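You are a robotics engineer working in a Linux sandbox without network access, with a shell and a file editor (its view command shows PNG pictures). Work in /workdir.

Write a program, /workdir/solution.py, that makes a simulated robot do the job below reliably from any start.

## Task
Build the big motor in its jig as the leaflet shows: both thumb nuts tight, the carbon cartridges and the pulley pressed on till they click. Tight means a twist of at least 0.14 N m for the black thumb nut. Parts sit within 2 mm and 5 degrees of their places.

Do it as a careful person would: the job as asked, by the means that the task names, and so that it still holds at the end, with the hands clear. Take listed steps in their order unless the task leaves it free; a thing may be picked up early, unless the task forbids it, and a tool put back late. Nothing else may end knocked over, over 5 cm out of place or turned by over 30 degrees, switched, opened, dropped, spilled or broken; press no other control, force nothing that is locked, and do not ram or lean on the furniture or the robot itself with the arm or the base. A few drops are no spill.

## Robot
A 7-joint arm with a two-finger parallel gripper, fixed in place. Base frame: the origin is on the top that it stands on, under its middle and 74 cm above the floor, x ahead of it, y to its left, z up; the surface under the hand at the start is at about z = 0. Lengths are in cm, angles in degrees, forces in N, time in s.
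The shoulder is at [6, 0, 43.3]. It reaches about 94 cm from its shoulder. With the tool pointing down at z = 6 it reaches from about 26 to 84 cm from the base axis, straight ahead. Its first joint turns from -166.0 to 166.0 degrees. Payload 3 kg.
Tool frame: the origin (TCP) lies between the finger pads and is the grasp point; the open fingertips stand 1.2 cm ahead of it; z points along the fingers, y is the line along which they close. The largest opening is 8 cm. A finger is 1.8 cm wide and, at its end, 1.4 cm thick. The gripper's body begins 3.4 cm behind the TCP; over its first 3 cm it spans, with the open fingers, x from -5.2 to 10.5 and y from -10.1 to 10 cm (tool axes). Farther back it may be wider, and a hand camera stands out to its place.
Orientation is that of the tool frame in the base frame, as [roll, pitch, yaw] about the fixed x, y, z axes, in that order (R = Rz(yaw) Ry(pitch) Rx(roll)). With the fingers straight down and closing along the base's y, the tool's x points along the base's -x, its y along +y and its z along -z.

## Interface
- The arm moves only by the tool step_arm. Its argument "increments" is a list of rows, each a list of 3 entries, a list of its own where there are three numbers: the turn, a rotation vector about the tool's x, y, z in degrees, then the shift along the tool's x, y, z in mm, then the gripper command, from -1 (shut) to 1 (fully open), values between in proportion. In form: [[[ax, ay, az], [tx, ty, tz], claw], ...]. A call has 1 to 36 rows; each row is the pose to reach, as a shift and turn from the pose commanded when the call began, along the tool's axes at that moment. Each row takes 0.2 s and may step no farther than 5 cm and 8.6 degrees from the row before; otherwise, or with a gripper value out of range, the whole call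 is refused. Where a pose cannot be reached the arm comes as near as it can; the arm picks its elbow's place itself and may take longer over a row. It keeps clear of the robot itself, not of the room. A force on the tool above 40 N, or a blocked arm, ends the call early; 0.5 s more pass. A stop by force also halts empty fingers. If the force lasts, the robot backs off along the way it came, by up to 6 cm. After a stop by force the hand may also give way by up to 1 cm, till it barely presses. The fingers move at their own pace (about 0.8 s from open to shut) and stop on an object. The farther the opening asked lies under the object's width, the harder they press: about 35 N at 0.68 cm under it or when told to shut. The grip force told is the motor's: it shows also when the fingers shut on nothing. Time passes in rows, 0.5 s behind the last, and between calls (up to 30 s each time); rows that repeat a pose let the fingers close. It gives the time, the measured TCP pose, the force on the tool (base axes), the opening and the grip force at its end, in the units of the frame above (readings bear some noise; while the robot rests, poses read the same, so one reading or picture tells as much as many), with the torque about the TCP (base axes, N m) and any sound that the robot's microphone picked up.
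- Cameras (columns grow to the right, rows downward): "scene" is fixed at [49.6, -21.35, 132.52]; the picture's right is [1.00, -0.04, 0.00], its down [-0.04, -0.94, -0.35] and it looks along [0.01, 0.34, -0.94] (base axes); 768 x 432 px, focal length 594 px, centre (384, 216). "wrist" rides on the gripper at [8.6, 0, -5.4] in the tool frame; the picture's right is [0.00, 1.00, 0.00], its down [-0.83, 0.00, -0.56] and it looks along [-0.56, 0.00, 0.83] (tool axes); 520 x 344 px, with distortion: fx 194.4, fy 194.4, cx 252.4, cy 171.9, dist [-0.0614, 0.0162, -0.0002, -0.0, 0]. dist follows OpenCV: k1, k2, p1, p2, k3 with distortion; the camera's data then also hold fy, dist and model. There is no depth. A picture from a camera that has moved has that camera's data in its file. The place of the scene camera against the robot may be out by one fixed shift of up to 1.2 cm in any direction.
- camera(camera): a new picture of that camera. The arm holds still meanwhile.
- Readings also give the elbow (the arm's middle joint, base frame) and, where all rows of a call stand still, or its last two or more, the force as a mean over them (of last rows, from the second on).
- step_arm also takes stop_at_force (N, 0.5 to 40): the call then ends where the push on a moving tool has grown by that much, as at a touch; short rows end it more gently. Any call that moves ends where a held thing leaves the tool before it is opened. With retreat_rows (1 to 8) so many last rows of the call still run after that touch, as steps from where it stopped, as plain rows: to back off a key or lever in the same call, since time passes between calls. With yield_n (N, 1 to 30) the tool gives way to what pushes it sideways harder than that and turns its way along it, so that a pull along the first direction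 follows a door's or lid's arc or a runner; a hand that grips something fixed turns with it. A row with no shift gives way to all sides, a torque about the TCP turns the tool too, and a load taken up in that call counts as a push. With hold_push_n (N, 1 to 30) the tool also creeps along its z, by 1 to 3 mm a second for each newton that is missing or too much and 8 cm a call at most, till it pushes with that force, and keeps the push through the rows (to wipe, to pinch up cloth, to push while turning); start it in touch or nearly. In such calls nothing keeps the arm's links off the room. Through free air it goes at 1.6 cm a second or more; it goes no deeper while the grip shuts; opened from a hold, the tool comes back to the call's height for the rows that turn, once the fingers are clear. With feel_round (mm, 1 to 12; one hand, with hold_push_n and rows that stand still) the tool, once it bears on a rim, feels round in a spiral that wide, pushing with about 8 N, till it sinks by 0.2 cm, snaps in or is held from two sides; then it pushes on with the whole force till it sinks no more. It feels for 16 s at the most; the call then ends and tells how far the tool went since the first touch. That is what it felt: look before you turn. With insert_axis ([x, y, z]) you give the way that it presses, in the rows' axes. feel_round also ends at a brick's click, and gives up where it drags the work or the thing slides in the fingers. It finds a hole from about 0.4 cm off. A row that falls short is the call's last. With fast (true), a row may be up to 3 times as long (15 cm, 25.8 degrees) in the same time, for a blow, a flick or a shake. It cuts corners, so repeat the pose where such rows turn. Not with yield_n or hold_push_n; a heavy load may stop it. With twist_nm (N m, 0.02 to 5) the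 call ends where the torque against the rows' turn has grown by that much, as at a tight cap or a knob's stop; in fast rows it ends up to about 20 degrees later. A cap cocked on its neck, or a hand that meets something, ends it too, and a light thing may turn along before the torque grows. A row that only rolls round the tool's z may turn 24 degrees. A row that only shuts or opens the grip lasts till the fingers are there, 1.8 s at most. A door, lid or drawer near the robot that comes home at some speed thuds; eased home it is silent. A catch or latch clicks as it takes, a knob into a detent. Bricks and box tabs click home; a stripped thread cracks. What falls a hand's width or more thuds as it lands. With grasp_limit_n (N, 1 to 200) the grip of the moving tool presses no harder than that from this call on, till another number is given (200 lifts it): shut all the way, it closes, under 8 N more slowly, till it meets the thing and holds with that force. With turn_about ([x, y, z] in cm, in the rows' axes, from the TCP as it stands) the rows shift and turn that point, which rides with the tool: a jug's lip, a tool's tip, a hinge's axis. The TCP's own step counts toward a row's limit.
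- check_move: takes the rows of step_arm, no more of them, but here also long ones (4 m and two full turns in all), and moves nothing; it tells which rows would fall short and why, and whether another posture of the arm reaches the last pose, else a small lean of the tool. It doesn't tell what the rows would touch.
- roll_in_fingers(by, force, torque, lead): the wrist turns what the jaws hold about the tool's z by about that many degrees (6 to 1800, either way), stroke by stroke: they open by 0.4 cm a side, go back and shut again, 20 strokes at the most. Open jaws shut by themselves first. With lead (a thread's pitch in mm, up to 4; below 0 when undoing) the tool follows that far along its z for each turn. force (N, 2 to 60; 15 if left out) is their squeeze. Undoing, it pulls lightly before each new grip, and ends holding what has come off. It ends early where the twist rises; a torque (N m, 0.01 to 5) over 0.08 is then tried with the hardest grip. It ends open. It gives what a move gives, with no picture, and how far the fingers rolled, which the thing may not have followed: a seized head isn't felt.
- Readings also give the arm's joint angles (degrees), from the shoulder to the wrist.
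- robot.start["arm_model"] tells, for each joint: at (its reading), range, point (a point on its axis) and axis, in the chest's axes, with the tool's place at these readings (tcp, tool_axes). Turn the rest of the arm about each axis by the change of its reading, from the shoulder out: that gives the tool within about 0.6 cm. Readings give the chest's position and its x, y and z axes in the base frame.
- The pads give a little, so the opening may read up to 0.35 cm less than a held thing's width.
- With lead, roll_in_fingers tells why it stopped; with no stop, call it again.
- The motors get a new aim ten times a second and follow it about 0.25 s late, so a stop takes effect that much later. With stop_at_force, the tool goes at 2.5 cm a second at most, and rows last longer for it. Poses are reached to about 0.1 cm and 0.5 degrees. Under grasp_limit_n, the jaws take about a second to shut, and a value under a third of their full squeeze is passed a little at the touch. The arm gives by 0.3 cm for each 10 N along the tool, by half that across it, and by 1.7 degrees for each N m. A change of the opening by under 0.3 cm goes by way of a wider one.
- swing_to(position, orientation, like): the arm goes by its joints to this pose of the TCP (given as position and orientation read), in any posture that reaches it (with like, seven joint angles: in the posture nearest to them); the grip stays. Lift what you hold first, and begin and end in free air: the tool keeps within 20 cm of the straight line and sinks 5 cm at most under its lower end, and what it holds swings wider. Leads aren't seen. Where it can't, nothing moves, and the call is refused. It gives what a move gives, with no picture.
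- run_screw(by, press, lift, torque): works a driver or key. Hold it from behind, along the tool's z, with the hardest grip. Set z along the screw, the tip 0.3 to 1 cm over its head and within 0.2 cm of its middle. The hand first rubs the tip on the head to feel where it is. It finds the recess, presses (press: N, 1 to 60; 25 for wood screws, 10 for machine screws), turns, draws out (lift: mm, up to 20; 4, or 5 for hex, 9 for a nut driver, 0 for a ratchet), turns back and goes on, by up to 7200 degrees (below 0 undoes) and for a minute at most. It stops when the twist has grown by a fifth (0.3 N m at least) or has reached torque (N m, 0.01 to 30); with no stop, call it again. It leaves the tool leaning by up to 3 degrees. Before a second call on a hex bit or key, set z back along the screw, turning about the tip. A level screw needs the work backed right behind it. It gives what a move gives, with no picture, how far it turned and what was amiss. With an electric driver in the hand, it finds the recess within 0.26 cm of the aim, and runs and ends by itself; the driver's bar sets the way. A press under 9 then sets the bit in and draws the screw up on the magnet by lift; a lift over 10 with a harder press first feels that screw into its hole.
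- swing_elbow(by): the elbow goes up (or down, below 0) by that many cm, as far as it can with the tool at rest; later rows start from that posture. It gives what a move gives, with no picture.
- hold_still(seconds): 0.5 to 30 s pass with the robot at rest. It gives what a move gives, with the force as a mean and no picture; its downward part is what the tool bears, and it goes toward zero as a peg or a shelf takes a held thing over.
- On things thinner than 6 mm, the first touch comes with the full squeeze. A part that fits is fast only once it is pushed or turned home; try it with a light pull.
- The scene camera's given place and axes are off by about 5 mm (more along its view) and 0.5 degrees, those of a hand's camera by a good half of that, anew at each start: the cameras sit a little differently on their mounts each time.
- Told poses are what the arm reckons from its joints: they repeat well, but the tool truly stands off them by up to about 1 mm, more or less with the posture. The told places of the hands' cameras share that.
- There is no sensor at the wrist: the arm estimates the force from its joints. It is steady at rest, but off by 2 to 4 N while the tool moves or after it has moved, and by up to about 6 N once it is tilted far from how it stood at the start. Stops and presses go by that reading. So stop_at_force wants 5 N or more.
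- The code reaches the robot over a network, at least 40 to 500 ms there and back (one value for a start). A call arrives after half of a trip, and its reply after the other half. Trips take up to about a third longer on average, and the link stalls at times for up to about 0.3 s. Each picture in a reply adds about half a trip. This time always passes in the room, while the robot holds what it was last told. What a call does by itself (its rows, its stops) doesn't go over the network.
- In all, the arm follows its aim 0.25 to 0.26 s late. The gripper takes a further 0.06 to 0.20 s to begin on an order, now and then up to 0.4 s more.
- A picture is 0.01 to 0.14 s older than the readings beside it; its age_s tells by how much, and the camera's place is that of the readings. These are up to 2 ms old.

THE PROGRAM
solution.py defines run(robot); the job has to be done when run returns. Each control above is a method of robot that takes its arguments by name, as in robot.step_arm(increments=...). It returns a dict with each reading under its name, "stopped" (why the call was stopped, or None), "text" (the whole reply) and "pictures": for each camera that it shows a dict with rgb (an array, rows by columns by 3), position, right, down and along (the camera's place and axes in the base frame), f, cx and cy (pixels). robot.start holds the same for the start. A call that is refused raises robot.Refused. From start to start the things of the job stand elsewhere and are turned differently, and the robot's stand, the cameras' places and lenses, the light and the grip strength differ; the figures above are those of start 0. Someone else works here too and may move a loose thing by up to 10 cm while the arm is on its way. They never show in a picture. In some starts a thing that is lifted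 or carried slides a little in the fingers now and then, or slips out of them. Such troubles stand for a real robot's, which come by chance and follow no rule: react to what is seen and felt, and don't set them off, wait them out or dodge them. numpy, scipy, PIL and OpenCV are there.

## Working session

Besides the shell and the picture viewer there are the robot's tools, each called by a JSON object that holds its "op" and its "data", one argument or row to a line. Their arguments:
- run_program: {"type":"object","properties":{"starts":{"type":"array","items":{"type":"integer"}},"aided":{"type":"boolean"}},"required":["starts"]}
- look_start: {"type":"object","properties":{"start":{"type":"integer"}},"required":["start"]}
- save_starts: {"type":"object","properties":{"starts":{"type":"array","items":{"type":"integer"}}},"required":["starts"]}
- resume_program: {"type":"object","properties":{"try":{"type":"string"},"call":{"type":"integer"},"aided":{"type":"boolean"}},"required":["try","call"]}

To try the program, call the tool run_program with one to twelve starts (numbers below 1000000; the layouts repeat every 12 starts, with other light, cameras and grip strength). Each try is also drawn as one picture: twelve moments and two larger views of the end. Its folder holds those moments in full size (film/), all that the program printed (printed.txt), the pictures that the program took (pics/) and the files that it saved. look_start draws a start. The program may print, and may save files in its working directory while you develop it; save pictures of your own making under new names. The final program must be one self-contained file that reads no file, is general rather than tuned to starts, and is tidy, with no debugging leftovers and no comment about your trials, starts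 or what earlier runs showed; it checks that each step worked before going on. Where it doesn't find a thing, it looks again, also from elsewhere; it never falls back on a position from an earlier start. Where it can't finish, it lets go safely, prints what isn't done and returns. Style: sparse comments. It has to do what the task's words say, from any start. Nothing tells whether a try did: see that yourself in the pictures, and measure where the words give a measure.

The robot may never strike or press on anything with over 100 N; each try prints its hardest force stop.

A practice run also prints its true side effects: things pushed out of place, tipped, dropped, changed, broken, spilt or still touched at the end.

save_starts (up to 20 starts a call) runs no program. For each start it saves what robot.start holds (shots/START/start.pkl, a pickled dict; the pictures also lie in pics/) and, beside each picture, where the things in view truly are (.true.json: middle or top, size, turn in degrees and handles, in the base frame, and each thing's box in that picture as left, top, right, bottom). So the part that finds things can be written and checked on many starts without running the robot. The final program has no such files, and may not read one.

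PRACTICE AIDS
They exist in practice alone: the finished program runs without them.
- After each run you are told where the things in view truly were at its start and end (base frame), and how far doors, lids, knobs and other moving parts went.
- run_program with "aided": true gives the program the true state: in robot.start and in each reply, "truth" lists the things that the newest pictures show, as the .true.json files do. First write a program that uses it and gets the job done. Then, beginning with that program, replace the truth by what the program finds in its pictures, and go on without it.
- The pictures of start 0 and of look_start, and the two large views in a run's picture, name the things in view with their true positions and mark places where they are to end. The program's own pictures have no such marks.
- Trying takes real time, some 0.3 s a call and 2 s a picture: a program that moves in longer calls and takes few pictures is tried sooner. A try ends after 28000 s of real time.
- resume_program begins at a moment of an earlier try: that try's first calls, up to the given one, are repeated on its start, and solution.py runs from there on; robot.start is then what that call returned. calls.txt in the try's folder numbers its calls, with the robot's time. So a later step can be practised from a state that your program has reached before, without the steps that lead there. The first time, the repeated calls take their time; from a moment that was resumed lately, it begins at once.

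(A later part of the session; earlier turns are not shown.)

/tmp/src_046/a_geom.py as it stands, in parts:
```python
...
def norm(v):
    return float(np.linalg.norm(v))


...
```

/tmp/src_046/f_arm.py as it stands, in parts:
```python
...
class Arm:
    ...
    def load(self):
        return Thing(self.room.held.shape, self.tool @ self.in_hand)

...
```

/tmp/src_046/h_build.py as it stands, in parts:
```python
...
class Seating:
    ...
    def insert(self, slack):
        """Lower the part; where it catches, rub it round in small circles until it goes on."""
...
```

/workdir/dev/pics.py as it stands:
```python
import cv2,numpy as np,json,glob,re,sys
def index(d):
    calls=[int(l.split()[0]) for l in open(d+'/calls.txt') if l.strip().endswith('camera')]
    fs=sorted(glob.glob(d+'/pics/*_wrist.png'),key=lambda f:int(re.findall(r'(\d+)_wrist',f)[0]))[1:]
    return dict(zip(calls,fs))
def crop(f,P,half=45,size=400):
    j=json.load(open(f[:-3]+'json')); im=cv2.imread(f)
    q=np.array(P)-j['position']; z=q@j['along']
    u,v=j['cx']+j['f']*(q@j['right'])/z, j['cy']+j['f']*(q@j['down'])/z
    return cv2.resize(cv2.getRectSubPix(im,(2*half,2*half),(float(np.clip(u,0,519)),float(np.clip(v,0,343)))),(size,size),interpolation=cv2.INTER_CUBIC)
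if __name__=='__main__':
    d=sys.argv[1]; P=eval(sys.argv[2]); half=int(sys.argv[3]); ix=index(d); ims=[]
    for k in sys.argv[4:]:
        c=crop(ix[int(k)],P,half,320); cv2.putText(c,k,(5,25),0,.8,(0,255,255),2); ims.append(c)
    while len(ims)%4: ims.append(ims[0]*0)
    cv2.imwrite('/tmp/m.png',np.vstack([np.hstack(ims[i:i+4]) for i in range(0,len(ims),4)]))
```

{"op": "run_program", "data": {
  "starts": [144,145,146,147,148,149,150,151,152,153,154,155]
}}

```text
start 144: the program ran to its end; ended at 1105 s after 652 calls; force stops 0; side effects: none; picture: runs/047_start144/film.png
truly, at the start (base frame, cm): red pole piece middle [25.6, 30.2, 3.9], turned -120.0 degrees; blue pole piece middle [48.7, 18.0, 3.9], turned -174.0 degrees; ball bearing middle [33.5, 21.0, 3.0], turned 0.0 degrees; ball bearing middle [58.5, 21.0, 3.0], turned 0.0 degrees; armature middle [42.2, 44.2, 7.3], turned -89.0 degrees; brass spacer middle [25.6, 18.0, 2.6], turned -11.0 degrees; motor end plate middle [33.2, 37.3, 2.5], turned 56.0 degrees; white impeller middle [64.4, 45.8, 2.7], turned -91.0 degrees; black thumb nut middle [68.0, 15.2, 1.0], turned -94.0 degrees; black thumb nut middle [56.6, 45.6, 2.5], turned -115.0 degrees; carbon cartridge middle [56.4, 28.0, 3.3], turned -33.0 degrees; carbon cartridge middle [66.6, 41.2, 3.3], turned -4.0 degrees; brass pulley middle [84.2, 19.5, 0.7], turned -113.0 degrees; motor end bell middle [46.0, 25.5, 6.2], turned 0.0 degrees; big motor board middle [46.0, 32.5, 2.6], turned 0.0 degrees
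truly, at the end (base frame, cm): steel motor housing middle [46.0, 25.5, 5.4], turned -5.0 degrees; motor end plate middle [46.1, 25.4, 9.1], turned 0.0 degrees; white impeller middle [46.1, 25.5, 11.0], turned -131.0 degrees; black thumb nut middle [49.3, 25.5, 10.1], turned 144.0 degrees; black thumb nut middle [42.7, 25.5, 10.1], turned 118.0 degrees; carbon cartridge middle [46.1, 23.4, 9.3], turned 8.0 degrees; brass pulley middle [46.1, 25.4, 12.6], turned -23.0 degrees; motor end bell middle [46.0, 25.5, 6.2], turned 0.0 degrees; big motor board middle [46.0, 32.5, 2.6], turned 0.0 degrees; leaflet middle [40.0, 60.5, 13.3], turned 0.0 degrees
first thumb nut tight: it stands against 0.20 N m.
second thumb nut tight: it stands against 0.35 N m.
The motor is built.

start 145: the program ran to its end; ended at 1182 s after 716 calls; force stops 0; side effects: none; picture: runs/047_start145/film.png
truly, at the start (base frame, cm): red pole piece middle [47.3, 7.0, 0.6], turned -3.0 degrees; blue pole piece middle [10.4, 22.3, 3.9], turned 165.0 degrees; ball bearing middle [33.5, 16.0, 3.0], turned 0.0 degrees; ball bearing middle [58.5, 16.0, 3.0], turned 0.0 degrees; armature middle [27.9, 33.4, 7.3], turned -147.0 degrees; steel motor housing middle [34.5, 8.1, 3.0], turned 43.0 degrees; brass spacer middle [37.9, 25.3, 2.6], turned -167.0 degrees; motor end plate middle [49.0, 33.5, 2.5], turned 165.0 degrees; white impeller middle [57.3, 8.5, 0.9], turned 135.0 degrees; black thumb nut middle [56.5, 40.7, 2.5], turned 79.0 degrees; black thumb nut middle [79.5, 24.2, 2.5], turned 32.0 degrees; carbon cartridge middle [40.8, 27.8, 3.3], turned 142.0 degrees; carbon cartridge middle [55.7, 22.3, 3.3], turned 23.0 degrees; brass pulley middle [73.9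, 36.4, 2.5], turned 97.0 degrees; leaflet middle [43.4, 56.4, 13.3], turned 0.0 degrees; big motor board middle [46.0, 27.5, 2.6], turned 0.0 degrees
truly, at the end (base frame, cm): steel motor housing middle [46.0, 20.5, 5.4], turned 38.0 degrees; motor end plate middle [46.0, 20.5, 9.1], turned 0.0 degrees; white impeller middle [46.0, 20.5, 11.0], turned 105.0 degrees; black thumb nut middle [42.7, 20.5, 10.1], turned -28.0 degrees; black thumb nut middle [49.3, 20.5, 10.1], turned -31.0 degrees; carbon cartridge middle [46.0, 18.4, 9.3], turned 65.0 degrees; brass pulley middle [46.0, 20.5, 12.6], turned 97.0 degrees; motor end bell middle [46.0, 20.5, 6.2], turned 0.0 degrees; big motor board middle [46.0, 27.5, 2.6], turned 0.0 degrees; leaflet middle [43.4, 56.4, 13.3], turned 0.0 degrees
blue pole piece: the blue pole piece slipped out of the fingers.
first thumb nut tight: it stands against 0.29 N m.
second thumb nut tight: it stands against 0.20 N m.
The motor is built.

start 146: the program ran to its end; ended at 1114 s after 560 calls; force stops 0; side effects: none; picture: runs/047_start146/film.png
truly, at the start (base frame, cm): red pole piece middle [43.2, 25.4, 3.9], turned -3.0 degrees; blue pole piece middle [20.2, 28.5, 3.9], turned 142.0 degrees; ball bearing middle [38.5, 11.0, 3.0], turned 0.0 degrees; ball bearing middle [63.5, 11.0, 3.0], turned 0.0 degrees; armature middle [63.0, 4.5, 5.5], turned 79.0 degrees; steel motor housing middle [30.2, 11.4, 4.8], turned -44.0 degrees; brass spacer middle [50.7, 3.4, 0.8], turned 82.0 degrees; motor end plate middle [59.6, 28.9, 2.5], turned 2.0 degrees; white impeller middle [74.8, 14.3, 2.7], turned -41.0 degrees; black thumb nut middle [42.0, 3.5, 0.7], turned -108.0 degrees; black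 thumb nut middle [86.8, 14.4, 2.5], turned -23.0 degrees; carbon cartridge middle [48.4, 9.5, 3.3], turned 78.0 degrees; carbon cartridge middle [58.0, 9.1, 3.3], turned -105.0 degrees; brass pulley middle [46.5, 4.1, 0.7], turned 10.0 degrees
truly, at the end (base frame, cm): steel motor housing middle [51.0, 15.5, 5.4], turned -24.0 degrees; motor end plate middle [51.1, 15.4, 9.1], turned 0.0 degrees; white impeller middle [51.1, 15.4, 11.0], turned -58.0 degrees; black thumb nut middle [47.7, 15.5, 10.1], turned 148.0 degrees; black thumb nut middle [54.3, 15.4, 10.1], turned -63.0 degrees; carbon cartridge middle [51.1, 13.4, 9.3], turned -105.0 degrees; brass pulley middle [51.1, 15.4, 12.6], turned -1.0 degrees; motor end bell middle [51.0, 15.5, 6.2], turned 0.0 degrees; big motor board middle [51.0, 22.5, 2.6], turned 0.0 degrees; leaflet middle [44.5, 51.0, 13.3], turned -1.0 degrees
first thumb nut tight: it stands against 0.26 N m.
second thumb nut tight: it stands against 0.28 N m.
The motor is built.

start 147: the program ran to its end; ended at 1130 s after 613 calls; force stops 0; side effects: none; picture: runs/047_start147/film.png
truly, at the start (base frame, cm): red pole piece middle [38.0, 7.4, 2.1], turned 147.0 degrees; blue pole piece middle [32.8, 30.1, 3.9], turned 62.0 degrees; ball bearing middle [38.5, 16.0, 3.0], turned 0.0 degrees; ball bearing middle [63.5, 16.0, 3.0], turned 0.0 degrees; armature middle [16.6, 31.0, 7.3], turned 44.0 degrees; steel motor housing middle [40.8, 34.7, 4.8], turned 82.0 degrees; brass spacer middle [23.4, 9.9, 0.8], turned 98.0 degrees; motor end plate middle [78.7, 37.7, 2.5], turned 46.0 degrees; white impeller middle [86.6, 23.2, 2.7], turned 145.0 degrees; black thumb nut middle [71.9, 19.0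, 2.5], turned 42.0 degrees; black thumb nut middle [85.0, 13.2, 2.5], turned -2.0 degrees; carbon cartridge middle [50.4, 15.2, 3.3], turned 155.0 degrees; carbon cartridge middle [80.1, 22.8, 3.3], turned 96.0 degrees; brass pulley middle [50.7, 7.6, 0.7], turned 43.0 degrees
truly, at the end (base frame, cm): steel motor housing middle [51.0, 20.5, 5.4], turned 54.0 degrees; motor end plate middle [51.0, 20.4, 9.1], turned 0.0 degrees; white impeller middle [51.0, 20.5, 11.0], turned 177.0 degrees; black thumb nut middle [47.7, 20.5, 10.1], turned -86.0 degrees; black thumb nut middle [54.3, 20.4, 10.1], turned -42.0 degrees; carbon cartridge middle [51.0, 18.4, 9.3], turned 127.0 degrees; brass pulley middle [51.0, 20.4, 12.6], turned 63.0 degrees; motor end bell middle [51.0, 20.5, 6.2], turned 0.0 degrees; big motor board middle [51.0, 27.5, 2.6], turned 0.0 degrees; leaflet middle [42.3, 54.9, 13.3], turned 0.0 degrees
first thumb nut tight: it stands against 0.25 N m.
second thumb nut tight: it stands against 0.22 N m.
The motor is built.

start 148: the program ran to its end; ended at 1304 s after 754 calls; force stops 0; side effects: none; picture: runs/047_start148/film.png
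truly, at the start (base frame, cm): red pole piece middle [31.8, 19.7, 3.9], turned -21.0 degrees; blue pole piece middle [24.9, 30.7, 3.9], turned 24.0 degrees; ball bearing middle [38.5, 16.0, 3.0], turned 0.0 degrees; ball bearing middle [63.5, 16.0, 3.0], turned 0.0 degrees; armature middle [37.6, 30.5, 7.3], turned -155.0 degrees; steel motor housing middle [33.0, 8.8, 3.0], turned 174.0 degrees; brass spacer middle [45.3, 34.5, 2.6], turned 123.0 degrees; motor end plate middle [63.9, 33.8, 2.5], turned -87.0 degrees; white impeller middle [54.7, 9.2, 0.9], turned -18.0 degrees; black thumb nut middle [47.1, 29.9, 2.5], turned -150.0 degrees; black thumb nut middle [78.4, 7.9, 0.7], turned -158.0 degrees; carbon cartridge middle [52.1, 33.5, 3.3], turned -130.0 degrees; carbon cartridge middle [76.0, 35.5, 3.3], turned 30.0 degrees; brass pulley middle [80.8, 33.0, 2.5], turned 18.0 degrees; motor end bell middle [51.0, 20.5, 6.2], turned 0.0 degrees; big motor board middle [51.0, 27.5, 2.6], turned 0.0 degrees
truly, at the end (base frame, cm): steel motor housing middle [51.0, 20.5, 5.4], turned -165.0 degrees; motor end plate middle [51.1, 20.4, 9.1], turned 180.0 degrees; white impeller middle [51.1, 20.4, 11.0], turned -57.0 degrees; black thumb nut middle [47.7, 20.5, 10.1], turned 160.0 degrees; black thumb nut middle [54.3, 20.5, 10.1], turned -139.0 degrees; carbon cartridge middle [51.1, 18.4, 9.3], turned 60.0 degrees; brass pulley middle [51.1, 20.5, 12.6], turned 60.0 degrees; motor end bell middle [51.0, 20.5, 6.2], turned 0.0 degrees; big motor board middle [51.0, 27.5, 2.6], turned 0.0 degrees; leaflet middle [45.0, 55.5, 13.3], turned 0.0 degrees
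blue pole piece: the blue pole piece doesn't go in.
first thumb nut tight: it stands against 0.37 N m.
second thumb nut tight: it stands against 0.35 N m.
The motor is built.

start 149: the program ran to its end; ended at 1000 s after 613 calls; force stops 0; side effects: none; picture: runs/047_start149/film.png
truly, at the start (base frame, cm): red pole piece middle [23.4, 25.8, 3.9], turned 45.0 degrees; blue pole piece middle [43.4, 39.1, 3.9], turned 117.0 degrees; ball bearing middle [38.5, 21.0, 3.0], turned 0.0 degrees; ball bearing middle [63.5, 21.0, 3.0], turned 0.0 degrees; armature middle [27.0, 16.9, 7.3], turned 72.0 degrees; steel motor housing middle [21.9, 37.0, 4.8], turned 98.0 degrees; brass spacer middle [51.9, 19.3, 2.6], turned 164.0 degrees; motor end plate middle [73.0, 30.4, 2.5], turned -93.0 degrees; white impeller middle [86.9, 20.5, 2.7], turned -168.0 degrees; black thumb nut middle [56.5, 39.9, 2.5], turned 61.0 degrees; black thumb nut middle [56.2, 34.5, 2.5], turned -4.0 degrees; carbon cartridge middle [49.2, 44.8, 3.3], turned 46.0 degrees; carbon cartridge middle [47.4, 37.2, 3.3], turned 138.0 degrees; brass pulley middle [56.2, 16.8, 2.5], turned 71.0 degrees; leaflet middle [41.4, 60.3, 13.3], turned 1.0 degrees; big motor board middle [51.0, 32.5, 2.6], turned 0.0 degrees
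truly, at the end (base frame, cm): steel motor housing middle [51.0, 25.5, 5.4], turned 48.0 degrees; motor end plate middle [51.0, 25.4, 9.1], turned -180.0 degrees; white impeller middle [51.0, 25.4, 11.0], turned -136.0 degrees; black thumb nut middle [54.3, 25.5, 10.1], turned -65.0 degrees; black thumb nut middle [47.7, 25.5, 10.1], turned -167.0 degrees; carbon cartridge middle [51.1, 23.4, 9.3], turned 46.0 degrees; brass pulley middle [51.0, 25.4, 12.6], turned 0.0 degrees; motor end bell middle [51.0, 25.5, 6.2], turned 0.0 degrees; big motor board middle [51.0, 32.5, 2.6], turned 0.0 degrees; leaflet middle [41.4, 60.3, 13.3], turned 1.0 degrees
first thumb nut tight: it stands against 0.33 N m.
second thumb nut tight: it stands against 0.47 N m.
The motor is built.

start 150: the program ran to its end; ended at 1210 s after 680 calls; force stops 0; side effects: none; picture: runs/047_start150/film.png
truly, at the start (base frame, cm): red pole piece middle [64.6, 15.0, 2.1], turned -47.0 degrees; blue pole piece middle [22.1, 11.5, 0.6], turned -15.0 degrees; ball bearing middle [38.5, 21.0, 3.0], turned 0.0 degrees; ball bearing middle [63.5, 21.0, 3.0], turned 0.0 degrees; armature middle [39.3, 13.5, 5.5], turned -167.0 degrees; steel motor housing middle [56.9, 11.3, 2.6], turned 0.0 degrees; brass spacer middle [17.4, 35.5, 2.6], turned 18.0 degrees; motor end plate middle [39.8, 35.7, 2.5], turned -172.0 degrees; white impeller middle [73.9, 45.5, 2.7], turned 17.0 degrees; black thumb nut middle [51.6, 33.8, 2.5], turned 0.0 degrees; black thumb nut middle [81.7, 15.1, 0.7], turned 4.0 degrees; carbon cartridge middle [53.7, 39.6, 3.3], turned 74.0 degrees; carbon cartridge middle [66.4, 31.8, 3.3], turned 127.0 degrees; brass pulley middle [58.4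, 35.6, 2.5], turned 169.0 degrees; leaflet middle [45.0, 60.5, 13.3], turned 0.0 degrees; big motor board middle [51.0, 32.5, 2.6], turned 0.0 degrees
truly, at the end (base frame, cm): steel motor housing middle [51.0, 25.5, 5.4], turned 170.0 degrees; motor end plate middle [51.1, 25.4, 9.1], turned 180.0 degrees; white impeller middle [51.1, 25.4, 11.0], turned 29.0 degrees; black thumb nut middle [47.7, 25.5, 10.1], turned 64.0 degrees; black thumb nut middle [54.3, 25.5, 10.1], turned -107.0 degrees; carbon cartridge middle [51.1, 23.4, 9.3], turned 148.0 degrees; brass pulley middle [51.1, 25.4, 12.6], turned 148.0 degrees; motor end bell middle [51.0, 25.5, 6.2], turned 0.0 degrees; big motor board middle [51.0, 32.5, 2.6], turned 0.0 degrees; leaflet middle [45.0, 60.5, 13.3], turned 0.0 degrees
first thumb nut tight: it stands against 0.22 N m.
second thumb nut tight: it stands against 0.37 N m.
The motor is built.

start 151: the program ran to its end; ended at 1498 s after 775 calls; force stops 0; side effects: none; picture: runs/047_start151/film.png
truly, at the start (base frame, cm): red pole piece middle [18.1, 28.8, 3.9], turned -62.0 degrees; blue pole piece middle [32.2, 14.0, 2.1], turned 136.0 degrees; ball bearing middle [38.5, 21.0, 3.0], turned 0.0 degrees; ball bearing middle [63.5, 21.0, 3.0], turned 0.0 degrees; armature middle [23.8, 24.6, 7.3], turned 177.0 degrees; steel motor housing middle [46.7, 39.1, 4.8], turned 135.0 degrees; brass spacer middle [40.9, 39.7, 2.6], turned -77.0 degrees; motor end plate middle [72.7, 39.4, 2.5], turned -55.0 degrees; white impeller middle [74.0, 11.2, 0.9], turned -83.0 degrees; black thumb nut middle [73.7, 25.3, 2.5], turned -70.0 degrees; black thumb nut middle [64.7, 41.7, 2.5], turned 74.0 degrees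; carbon cartridge middle [59.6, 24.9, 3.3], turned -119.0 degrees; carbon cartridge middle [80.8, 36.9, 3.3], turned -170.0 degrees; brass pulley middle [57.4, 12.9, 0.7], turned -147.0 degrees; motor end bell middle [51.0, 25.5, 6.2], turned 0.0 degrees
truly, at the end (base frame, cm): steel motor housing middle [51.0, 25.5, 5.4], turned 104.0 degrees; motor end plate middle [51.0, 25.5, 9.1], turned 180.0 degrees; white impeller middle [51.0, 25.5, 11.0], turned -94.0 degrees; black thumb nut middle [54.3, 25.5, 10.1], turned -155.0 degrees; black thumb nut middle [47.7, 25.5, 10.1], turned -59.0 degrees; carbon cartridge middle [51.0, 23.4, 9.3], turned -109.0 degrees; brass pulley middle [51.0, 25.5, 12.6], turned -137.0 degrees; motor end bell middle [51.0, 25.5, 6.2], turned 0.0 degrees; big motor board middle [51.0, 32.5, 2.6], turned 0.0 degrees; leaflet middle [44.2, 60.4, 13.3], turned 2.0 degrees
end plate: the end plate doesn't go in.
first thumb nut tight: it stands against 0.26 N m.
second thumb nut tight: it stands against 0.26 N m.
The motor is built.

start 152: the program ran to its end; ended at 1363 s after 729 calls; force stops 0; side effects: none; picture: runs/047_start152/film.png
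truly, at the start (base frame, cm): red pole piece middle [29.5, -6.9, 1.5], turned -134.0 degrees; blue pole piece middle [45.0, -19.5, 3.9], turned 179.0 degrees; ball bearing middle [35.0, -5.3, 3.0], turned -45.0 degrees; ball bearing middle [52.7, -23.0, 3.0], turned -45.0 degrees; armature middle [29.5, 20.2, 7.3], turned -140.0 degrees; steel motor housing middle [41.3, 9.9, 4.8], turned -2.0 degrees; brass spacer middle [28.1, 7.3, 2.6], turned -140.0 degrees; motor end plate middle [58.1, -9.4, 2.5], turned -135.0 degrees; white impeller middle [52.3, -4.7, 2.7], turned -27.0 degrees; black thumb nut middle [62.3, -38.4, 2.5], turned -136.0 degrees; black thumb nut middle [68.7, -2.1, 2.5], turned -22.0 degrees; carbon cartridge middle [64.1, -11.8, 3.3], turned -152.0 degrees; carbon cartridge middle [76.2, -26.2, 3.3], turned 13.0 degrees; brass pulley middle [78.1, -34.2, 0.7], turned -40.0 degrees; leaflet middle [62.9, 22.8, 13.3], turned -44.0 degrees; big motor board middle [52.0, -6.0, 2.6], turned -45.0 degrees
truly, at the end (base frame, cm): steel motor housing middle [47.0, -11.0, 5.4], turned -48.0 degrees; motor end plate middle [47.0, -11.0, 9.1], turned 135.0 degrees; white impeller middle [47.0, -11.0, 11.0], turned 69.0 degrees; black thumb nut middle [49.3, -13.3, 10.1], turned 162.0 degrees; black thumb nut middle [44.7, -8.6, 10.1], turned -166.0 degrees; carbon cartridge middle [45.6, -12.5, 9.3], turned 35.0 degrees; brass pulley middle [47.0, -11.0, 12.6], turned 35.0 degrees; motor end bell middle [47.0, -11.0, 6.2], turned -45.0 degrees; big motor board middle [52.0, -6.0, 2.6], turned -45.0 degrees; leaflet middle [62.9, 22.8, 13.3], turned -44.0 degrees
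first thumb nut tight: it stands against 0.28 N m.
second thumb nut tight: it stands against 0.24 N m.
The motor is built.

start 153: the program ran to its end; ended at 1153 s after 648 calls; force stops 0; side effects: none; picture: runs/047_start153/film.png
truly, at the start (base frame, cm): red pole piece middle [26.7, 8.8, 3.9], turned -70.0 degrees; blue pole piece middle [42.6, -1.0, 3.9], turned 55.0 degrees; ball bearing middle [35.0, -5.3, 3.0], turned -45.0 degrees; ball bearing middle [52.7, -23.0, 3.0], turned -45.0 degrees; armature middle [40.3, 11.7, 7.3], turned 117.0 degrees; steel motor housing middle [54.3, -1.8, 4.8], turned 45.0 degrees; motor end plate middle [69.6, -26.7, 3.1], turned -59.0 degrees; white impeller middle [42.5, -17.2, 2.7], turned 74.0 degrees; black thumb nut middle [75.1, -32.7, 2.5], turned 163.0 degrees; black thumb nut middle [54.4, -37.8, 0.7], turned -75.0 degrees; carbon cartridge middle [54.7, -14.3, 3.3], turned -159.0 degrees; carbon cartridge middle [57.6, -23.2, 3.3], turned 77.0 degrees; brass pulley middle [79.7, -21.0, 2.5], turned -40.0 degrees; motor end bell middle [47.0, -11.0, 6.2], turned -45.0 degrees; big motor board middle [52.0, -6.0, 2.6], turned -45.0 degrees; leaflet middle [66.2, 18.6, 13.3], turned -44.0 degrees
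truly, at the end (base frame, cm): steel motor housing middle [47.0, -11.0, 5.4], turned 26.0 degrees; motor end plate middle [47.0, -11.1, 9.1], turned 135.0 degrees; white impeller middle [47.0, -11.1, 11.0], turned 45.0 degrees; black thumb nut middle [49.4, -13.3, 10.1], turned 71.0 degrees; black thumb nut middle [44.7, -8.6, 10.1], turned -169.0 degrees; carbon cartridge middle [45.6, -12.5, 9.3], turned 103.0 degrees; brass pulley middle [47.0, -11.1, 12.6], turned -45.0 degrees; motor end bell middle [47.0, -11.0, 6.2], turned -45.0 degrees; big motor board middle [52.0, -6.0, 2.6], turned -45.0 degrees; leaflet middle [66.2, 18.6, 13.3], turned -44.0 degrees
first thumb nut tight: it stands against 0.40 N m.
second thumb nut tight: it stands against 0.22 N m.
The motor is built.

start 154: the program ran to its end; ended at 1115 s after 661 calls; force stops 0; side effects: none; picture: runs/047_start154/film.png
truly, at the start (base frame, cm): red pole piece middle [26.0, 36.7, 3.9], turned -11.0 degrees; ball bearing middle [33.5, 21.0, 3.0], turned 0.0 degrees; ball bearing middle [58.5, 21.0, 3.0], turned 0.0 degrees; armature middle [35.7, 39.9, 7.3], turned 95.0 degrees; steel motor housing middle [48.9, 42.9, 4.8], turned -63.0 degrees; brass spacer middle [37.3, 27.6, 2.6], turned -67.0 degrees; motor end plate middle [72.3, 34.7, 2.5], turned 88.0 degrees; white impeller middle [46.4, 31.9, 2.7], turned 176.0 degrees; black thumb nut middle [61.0, 17.4, 2.5], turned -103.0 degrees; black thumb nut middle [84.4, 22.7, 0.7], turned -156.0 degrees; carbon cartridge middle [41.9, 43.3, 3.3], turned -68.0 degrees; carbon cartridge middle [80.3, 20.7, 3.3], turned -162.0 degrees; brass pulley middle [67.3, 15.1, 0.7], turned -116.0 degrees; motor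 end bell middle [46.0, 25.5, 6.2], turned 0.0 degrees; big motor board middle [46.0, 32.5, 2.6], turned 0.0 degrees
truly, at the end (base frame, cm): steel motor housing middle [46.0, 25.5, 5.4], turned -92.0 degrees; motor end plate middle [46.0, 25.5, 9.1], turned 0.0 degrees; white impeller middle [46.0, 25.5, 11.0], turned 106.0 degrees; black thumb nut middle [42.7, 25.5, 10.1], turned -153.0 degrees; black thumb nut middle [49.3, 25.5, 10.1], turned 179.0 degrees; carbon cartridge middle [46.1, 23.5, 9.3], turned -134.0 degrees; brass pulley middle [46.0, 25.5, 12.6], turned -128.0 degrees; motor end bell middle [46.0, 25.5, 6.2], turned 0.0 degrees; big motor board middle [46.0, 32.5, 2.6], turned 0.0 degrees; leaflet middle [40.0, 60.5, 13.3], turned 0.0 degrees
upper bearing: the ball bearing slipped out of the fingers.
first thumb nut tight: it stands against 0.32 N m.
second thumb nut tight: it stands against 0.20 N m.
The motor is built.

start 155: the program ran to its end; ended at 1006 s after 558 calls; force stops 1, the hardest at 40 N; side effects: none; picture: runs/047_start155/film.png
truly, at the start (base frame, cm): red pole piece middle [28.6, 12.0, 3.9], turned 6.0 degrees; blue pole piece middle [38.3, 28.6, 3.9], turned 143.0 degrees; ball bearing middle [38.5, 11.0, 3.0], turned 0.0 degrees; ball bearing middle [63.5, 11.0, 3.0], turned 0.0 degrees; armature middle [33.2, 0.3, 2.2], turned 140.0 degrees; steel motor housing middle [26.7, 22.3, 4.8], turned -124.0 degrees; motor end plate middle [56.3, 33.8, 2.5], turned 176.0 degrees; white impeller middle [86.9, 18.1, 2.7], turned -127.0 degrees; black thumb nut middle [58.9, 14.9, 2.5], turned 36.0 degrees; black thumb nut middle [45.9, 4.9, 0.7], turned -64.0 degrees; carbon cartridge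 middle [44.2, 12.7, 3.3], turned 1.0 degrees; carbon cartridge middle [78.3, 23.4, 3.3], turned -98.0 degrees; brass pulley middle [63.3, 4.1, 0.7], turned 167.0 degrees; motor end bell middle [51.0, 15.5, 6.2], turned 0.0 degrees; big motor board middle [51.0, 22.5, 2.6], turned 0.0 degrees
truly, at the end (base frame, cm): steel motor housing middle [51.0, 15.5, 5.4], turned -152.0 degrees; motor end plate middle [51.1, 15.4, 9.1], turned -1.0 degrees; white impeller middle [51.1, 15.4, 11.0], turned -137.0 degrees; black thumb nut middle [47.7, 15.5, 10.1], turned -32.0 degrees; black thumb nut middle [54.3, 15.5, 10.1], turned -179.0 degrees; carbon cartridge middle [51.1, 13.4, 9.3], turned -70.0 degrees; brass pulley middle [51.1, 15.4, 12.6], turned 157.0 degrees; motor end bell middle [51.0, 15.5, 6.2], turned 0.0 degrees; big motor board middle [51.0, 22.5, 2.6], turned 0.0 degrees; leaflet middle [40.6, 50.6, 13.3], turned 2.0 degrees
first thumb nut tight: it stands against 0.41 N m.
second thumb nut tight: it stands against 0.29 N m.
impeller: the fingers missed the impeller.
The motor is built.
```

```bash
cd /workdir && cp solution.py /tmp/final_047.py && ls runs/047_start144 runs/047_start144/film && cat runs/047_start155/printed.txt && grep -n -i "stop\|force" runs/047_start155/calls.txt | head
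```

```text
runs/047_start144:
calls.txt
film
film.png
pics
printed.txt
solution.py

runs/047_start144/film:
00_0s.png
01_40s.png
02_97s.png
03_122s.png
04_185s.png
05_262s.png
06_367s.png
07_507s.png
08_716s.png
09_844s.png
10_985s.png
11_1105s.png
first thumb nut tight: it stands against 0.41 N m.
second thumb nut tight: it stands against 0.29 N m.
impeller: the fingers missed the impeller.
The motor is built.
```

View /workdir/runs/047_start155/film.png

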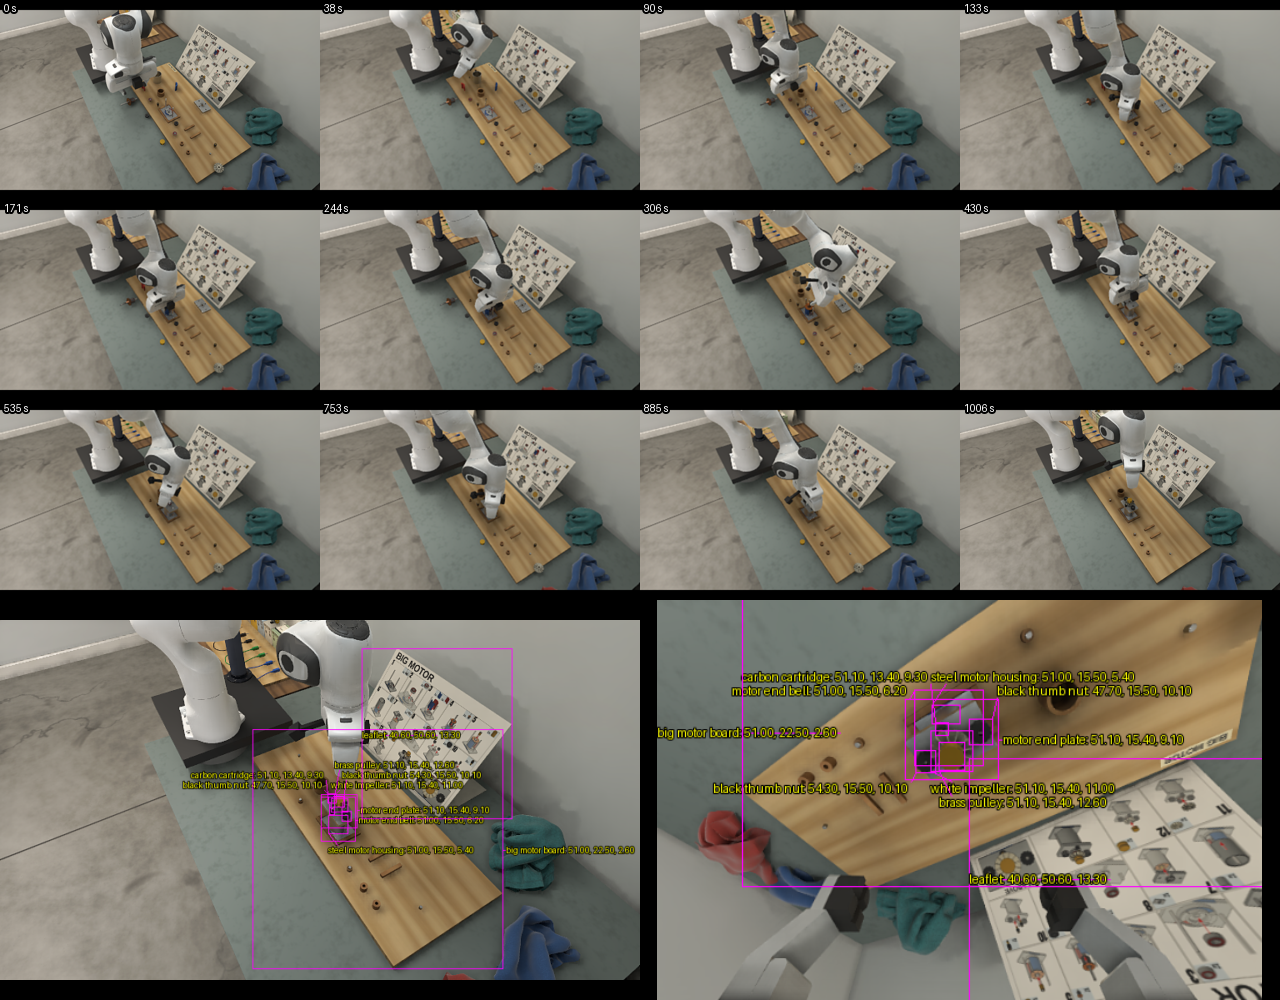

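```bash
cd /workdir && cat > dev/endcheck.py <<'E'
import sys; sys.path.insert(0,'dev')
import pics, json, cv2, numpy as np
C={144:(46,25.5),145:(46,20.5),146:(51,15.5),147:(51,20.5),148:(51,20.5),149:(51,25.5),150:(51,25.5),151:(51,25.5),152:(47,-11),153:(47,-11),154:(46,25.5),155:(51,15.5)}
ims=[]
for n,c in C.items():
    d=f'runs/047_start{n}'; ix=pics.index(d); P=np.array([*c,10.])
    near=[]
    for k,f in ix.items():
        j=json.load(open(f[:-3]+'json')); q=P-j['position']
        if np.linalg.norm(q)<22 and q@j['along']>.8*np.linalg.norm(q): near.append(k)
    k=near[int(sys.argv[1])]
    im=pics.crop(ix[k],P,75,330); cv2.putText(im,f'{n}/{k}',(5,22),0,.7,(0,255,255),2); ims.append(im)
cv2.imwrite('/tmp/m.png',np.vstack([np.hstack(ims[i:i+4]) for i in range(0,12,4)]))
E
python3 dev/endcheck.py -4
```

```text
(no output)
```

View /tmp/m.png

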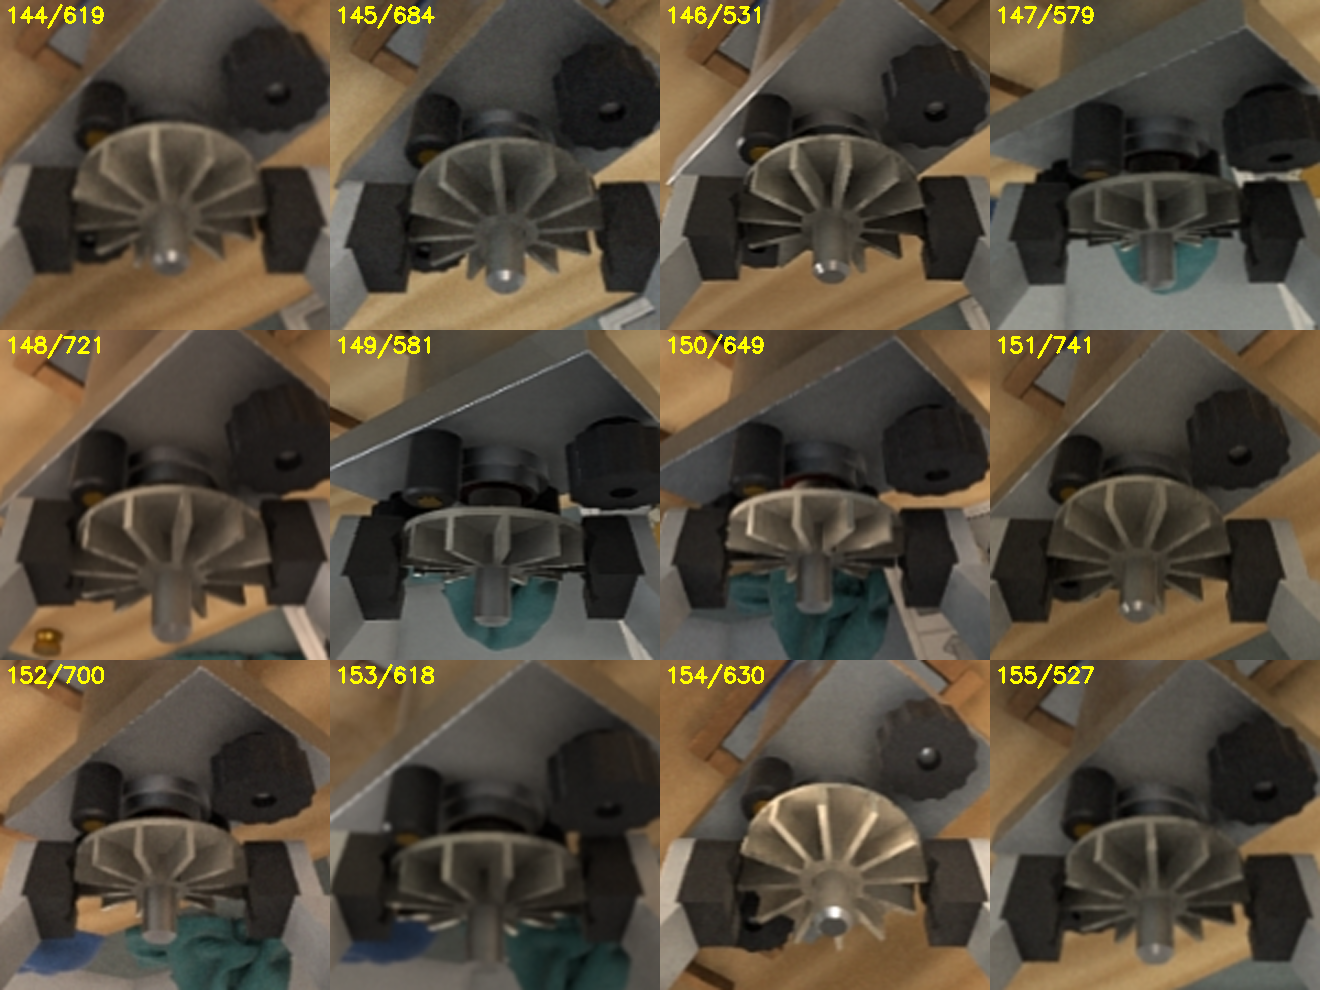

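```bash
cd /workdir && python3 dev/endcheck.py -8 && cp /tmp/m.png /tmp/m1.png && cat > dev/innercheck.py <<'E'
import sys; sys.path.insert(0,'dev')
import pics, json, cv2, numpy as np
exec([l for l in open('dev/endcheck.py') if l.startswith('C=')][0])
ims=[]
for n,c in C.items():
    d=f'runs/047_start{n}'; ix=pics.index(d); P=np.array([*c,5.5]); best=None
    for k,f in ix.items():
        j=json.load(open(f[:-3]+'json')); q=P-j['position']
        if np.linalg.norm(q)<26 and q@j['along']>.75*np.linalg.norm(q):
            im=pics.crop(f,P,int(4.2*j['f']/(q@j['along'])),330).astype(int); b,g,r=im[...,0],im[...,1],im[...,2]
            if min(((b>r+18)&(b>g+5)).mean(),((r>1.9*g)&(r>50)).mean())>.006: best=k,im.astype(np.uint8)
    k,im=best; cv2.putText(im,f'{n}/{k}',(5,22),0,.7,(0,255,255),2); ims.append(im)
cv2.imwrite('/tmp/m2.png',np.vstack([np.hstack(ims[i:i+4]) for i in range(0,12,4)]))
E
python3 dev/innercheck.py
```

```text
(no output)
```

View /tmp/m1.png

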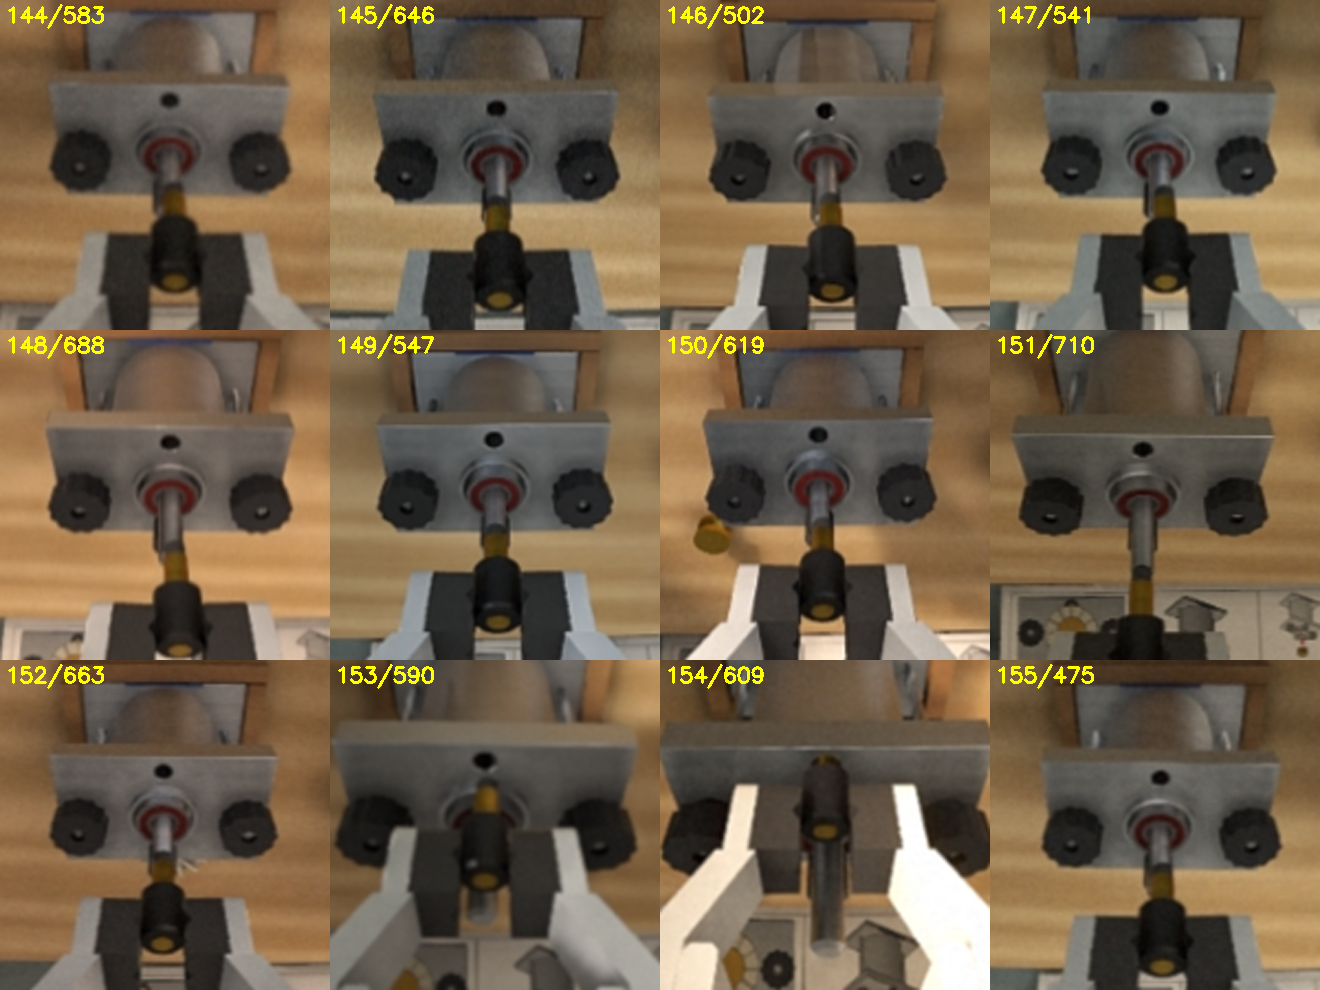

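View /tmp/m2.png

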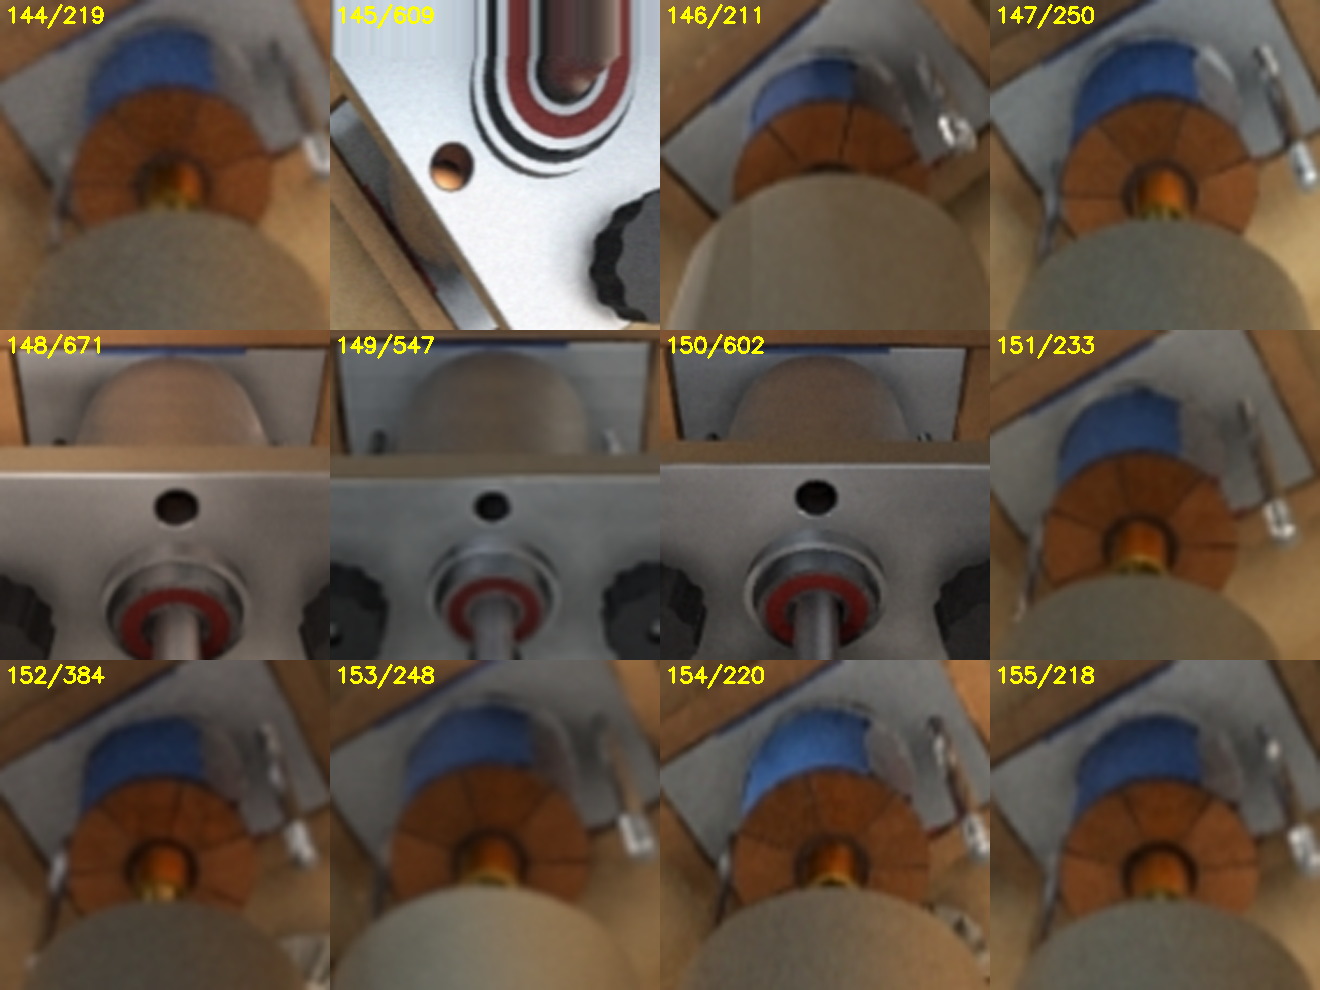

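```bash
cd /workdir && python3 - <<'E'
import sys; sys.path.insert(0,'dev')
import pics, json, cv2, numpy as np
exec([l for l in open('dev/endcheck.py') if l.startswith('C=')][0])
ims=[]
for n,c in C.items():
    d=f'runs/047_start{n}'; ix=pics.index(d); P=np.array([*c,4.5]); cands=[]
    for k,f in ix.items():
        j=json.load(open(f[:-3]+'json')); q=P-j['position']
        if 90<k<420 and np.linalg.norm(q)<30 and q@j['along']>.7*np.linalg.norm(q):
            im=pics.crop(f,P,int(4.5*j['f']/(q@j['along'])),330).astype(int); b,g,r=im[...,0],im[...,1],im[...,2]
            s=min(((b>r+18)&(b>g+5)).mean(),((r>2*g)&(r>45)&(b>.72*g)).mean())
            cands.append((s,k,im.astype(np.uint8)))
    top=max(c[0] for c in cands); _,k,im=[c for c in cands if c[0]>.45*top][-1]
    cv2.putText(im,f'{n}/{k}',(5,22),0,.7,(0,255,255),2); ims.append(im)
cv2.imwrite('/tmp/m2.png',np.vstack([np.hstack(ims[i:i+4]) for i in range(0,12,4)]))
E
sed -n 475,530p runs/047_start155/calls.txt | tr '\n' ';'
```

```text
475 879.0 s camera;476 880.7 s step_arm;477 883.1 s step_arm;478 883.2 s camera;479 885.0 s step_arm;480 886.0 s step_arm;481 887.0 s step_arm;482 888.0 s step_arm;483 889.0 s step_arm;484 891.6 s step_arm;485 891.7 s camera;486 895.7 s step_arm;487 896.7 s step_arm;488 897.5 s step_arm;489 898.7 s step_arm;490 899.5 s step_arm;491 900.9 s step_arm;492 901.0 s check_move;493 905.0 s step_arm;494 905.2 s camera;495 912.4 s step_arm;496 912.5 s camera;497 914.7 s step_arm;498 916.5 s step_arm;499 920.3 s step_arm;500 921.7 s step_arm;501 923.1 s step_arm;502 924.8 s step_arm;503 926.0 s step_arm;504 927.0 s step_arm;505 928.2 s step_arm;506 928.3 s check_move;507 929.9 s step_arm;508 930.0 s camera;509 930.4 s check_move;510 933.4 s step_arm;511 933.7 s camera;512 934.4 s check_move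;513 938.2 s step_arm;514 938.4 s camera;515 943.2 s step_arm;516 943.3 s camera;517 945.8 s step_arm;518 947.6 s step_arm;519 949.6 s step_arm;520 950.6 s step_arm;521 953.9 s step_arm;522 954.0 s camera;523 955.8 s step_arm;524 956.8 s step_arm;525 957.8 s step_arm;526 962.1 s step_arm;527 962.2 s camera;528 965.6 s step_arm;529 966.9 s step_arm;530 968.3 s step_arm;
```

View /tmp/m2.png

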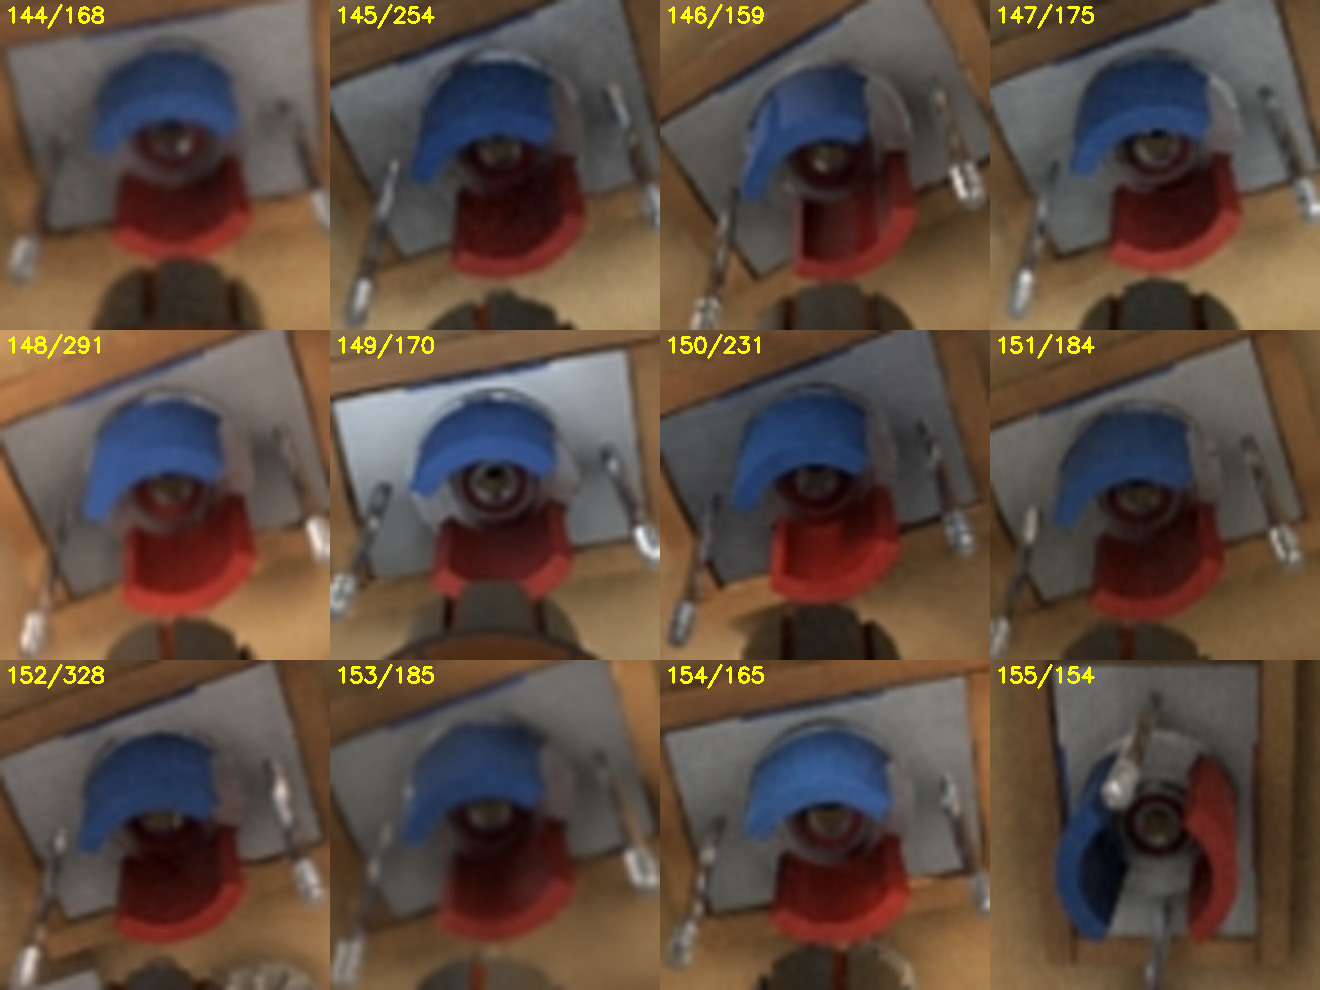

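```bash
cd /workdir && python3 dev/pics.py runs/047_start155 "(86.9,18.1,2.7)" 70 494 496 508 511 514 516 && cp /tmp/m.png /tmp/m1.png; python3 - <<'E'
import sys; sys.path.insert(0,'dev')
import pics, json, numpy as np
ix=pics.index('runs/047_start151'); P=np.array([51,25.5,9.])
print([k for k,f in ix.items() if 240<k<420 and np.linalg.norm(P-json.load(open(f[:-3]+'json'))['position'])<24])
E
```

```text
[246, 257, 261, 278, 281, 298, 301, 318, 321, 338, 341, 358, 372, 375, 378, 381, 384, 392, 397, 414, 417]
```

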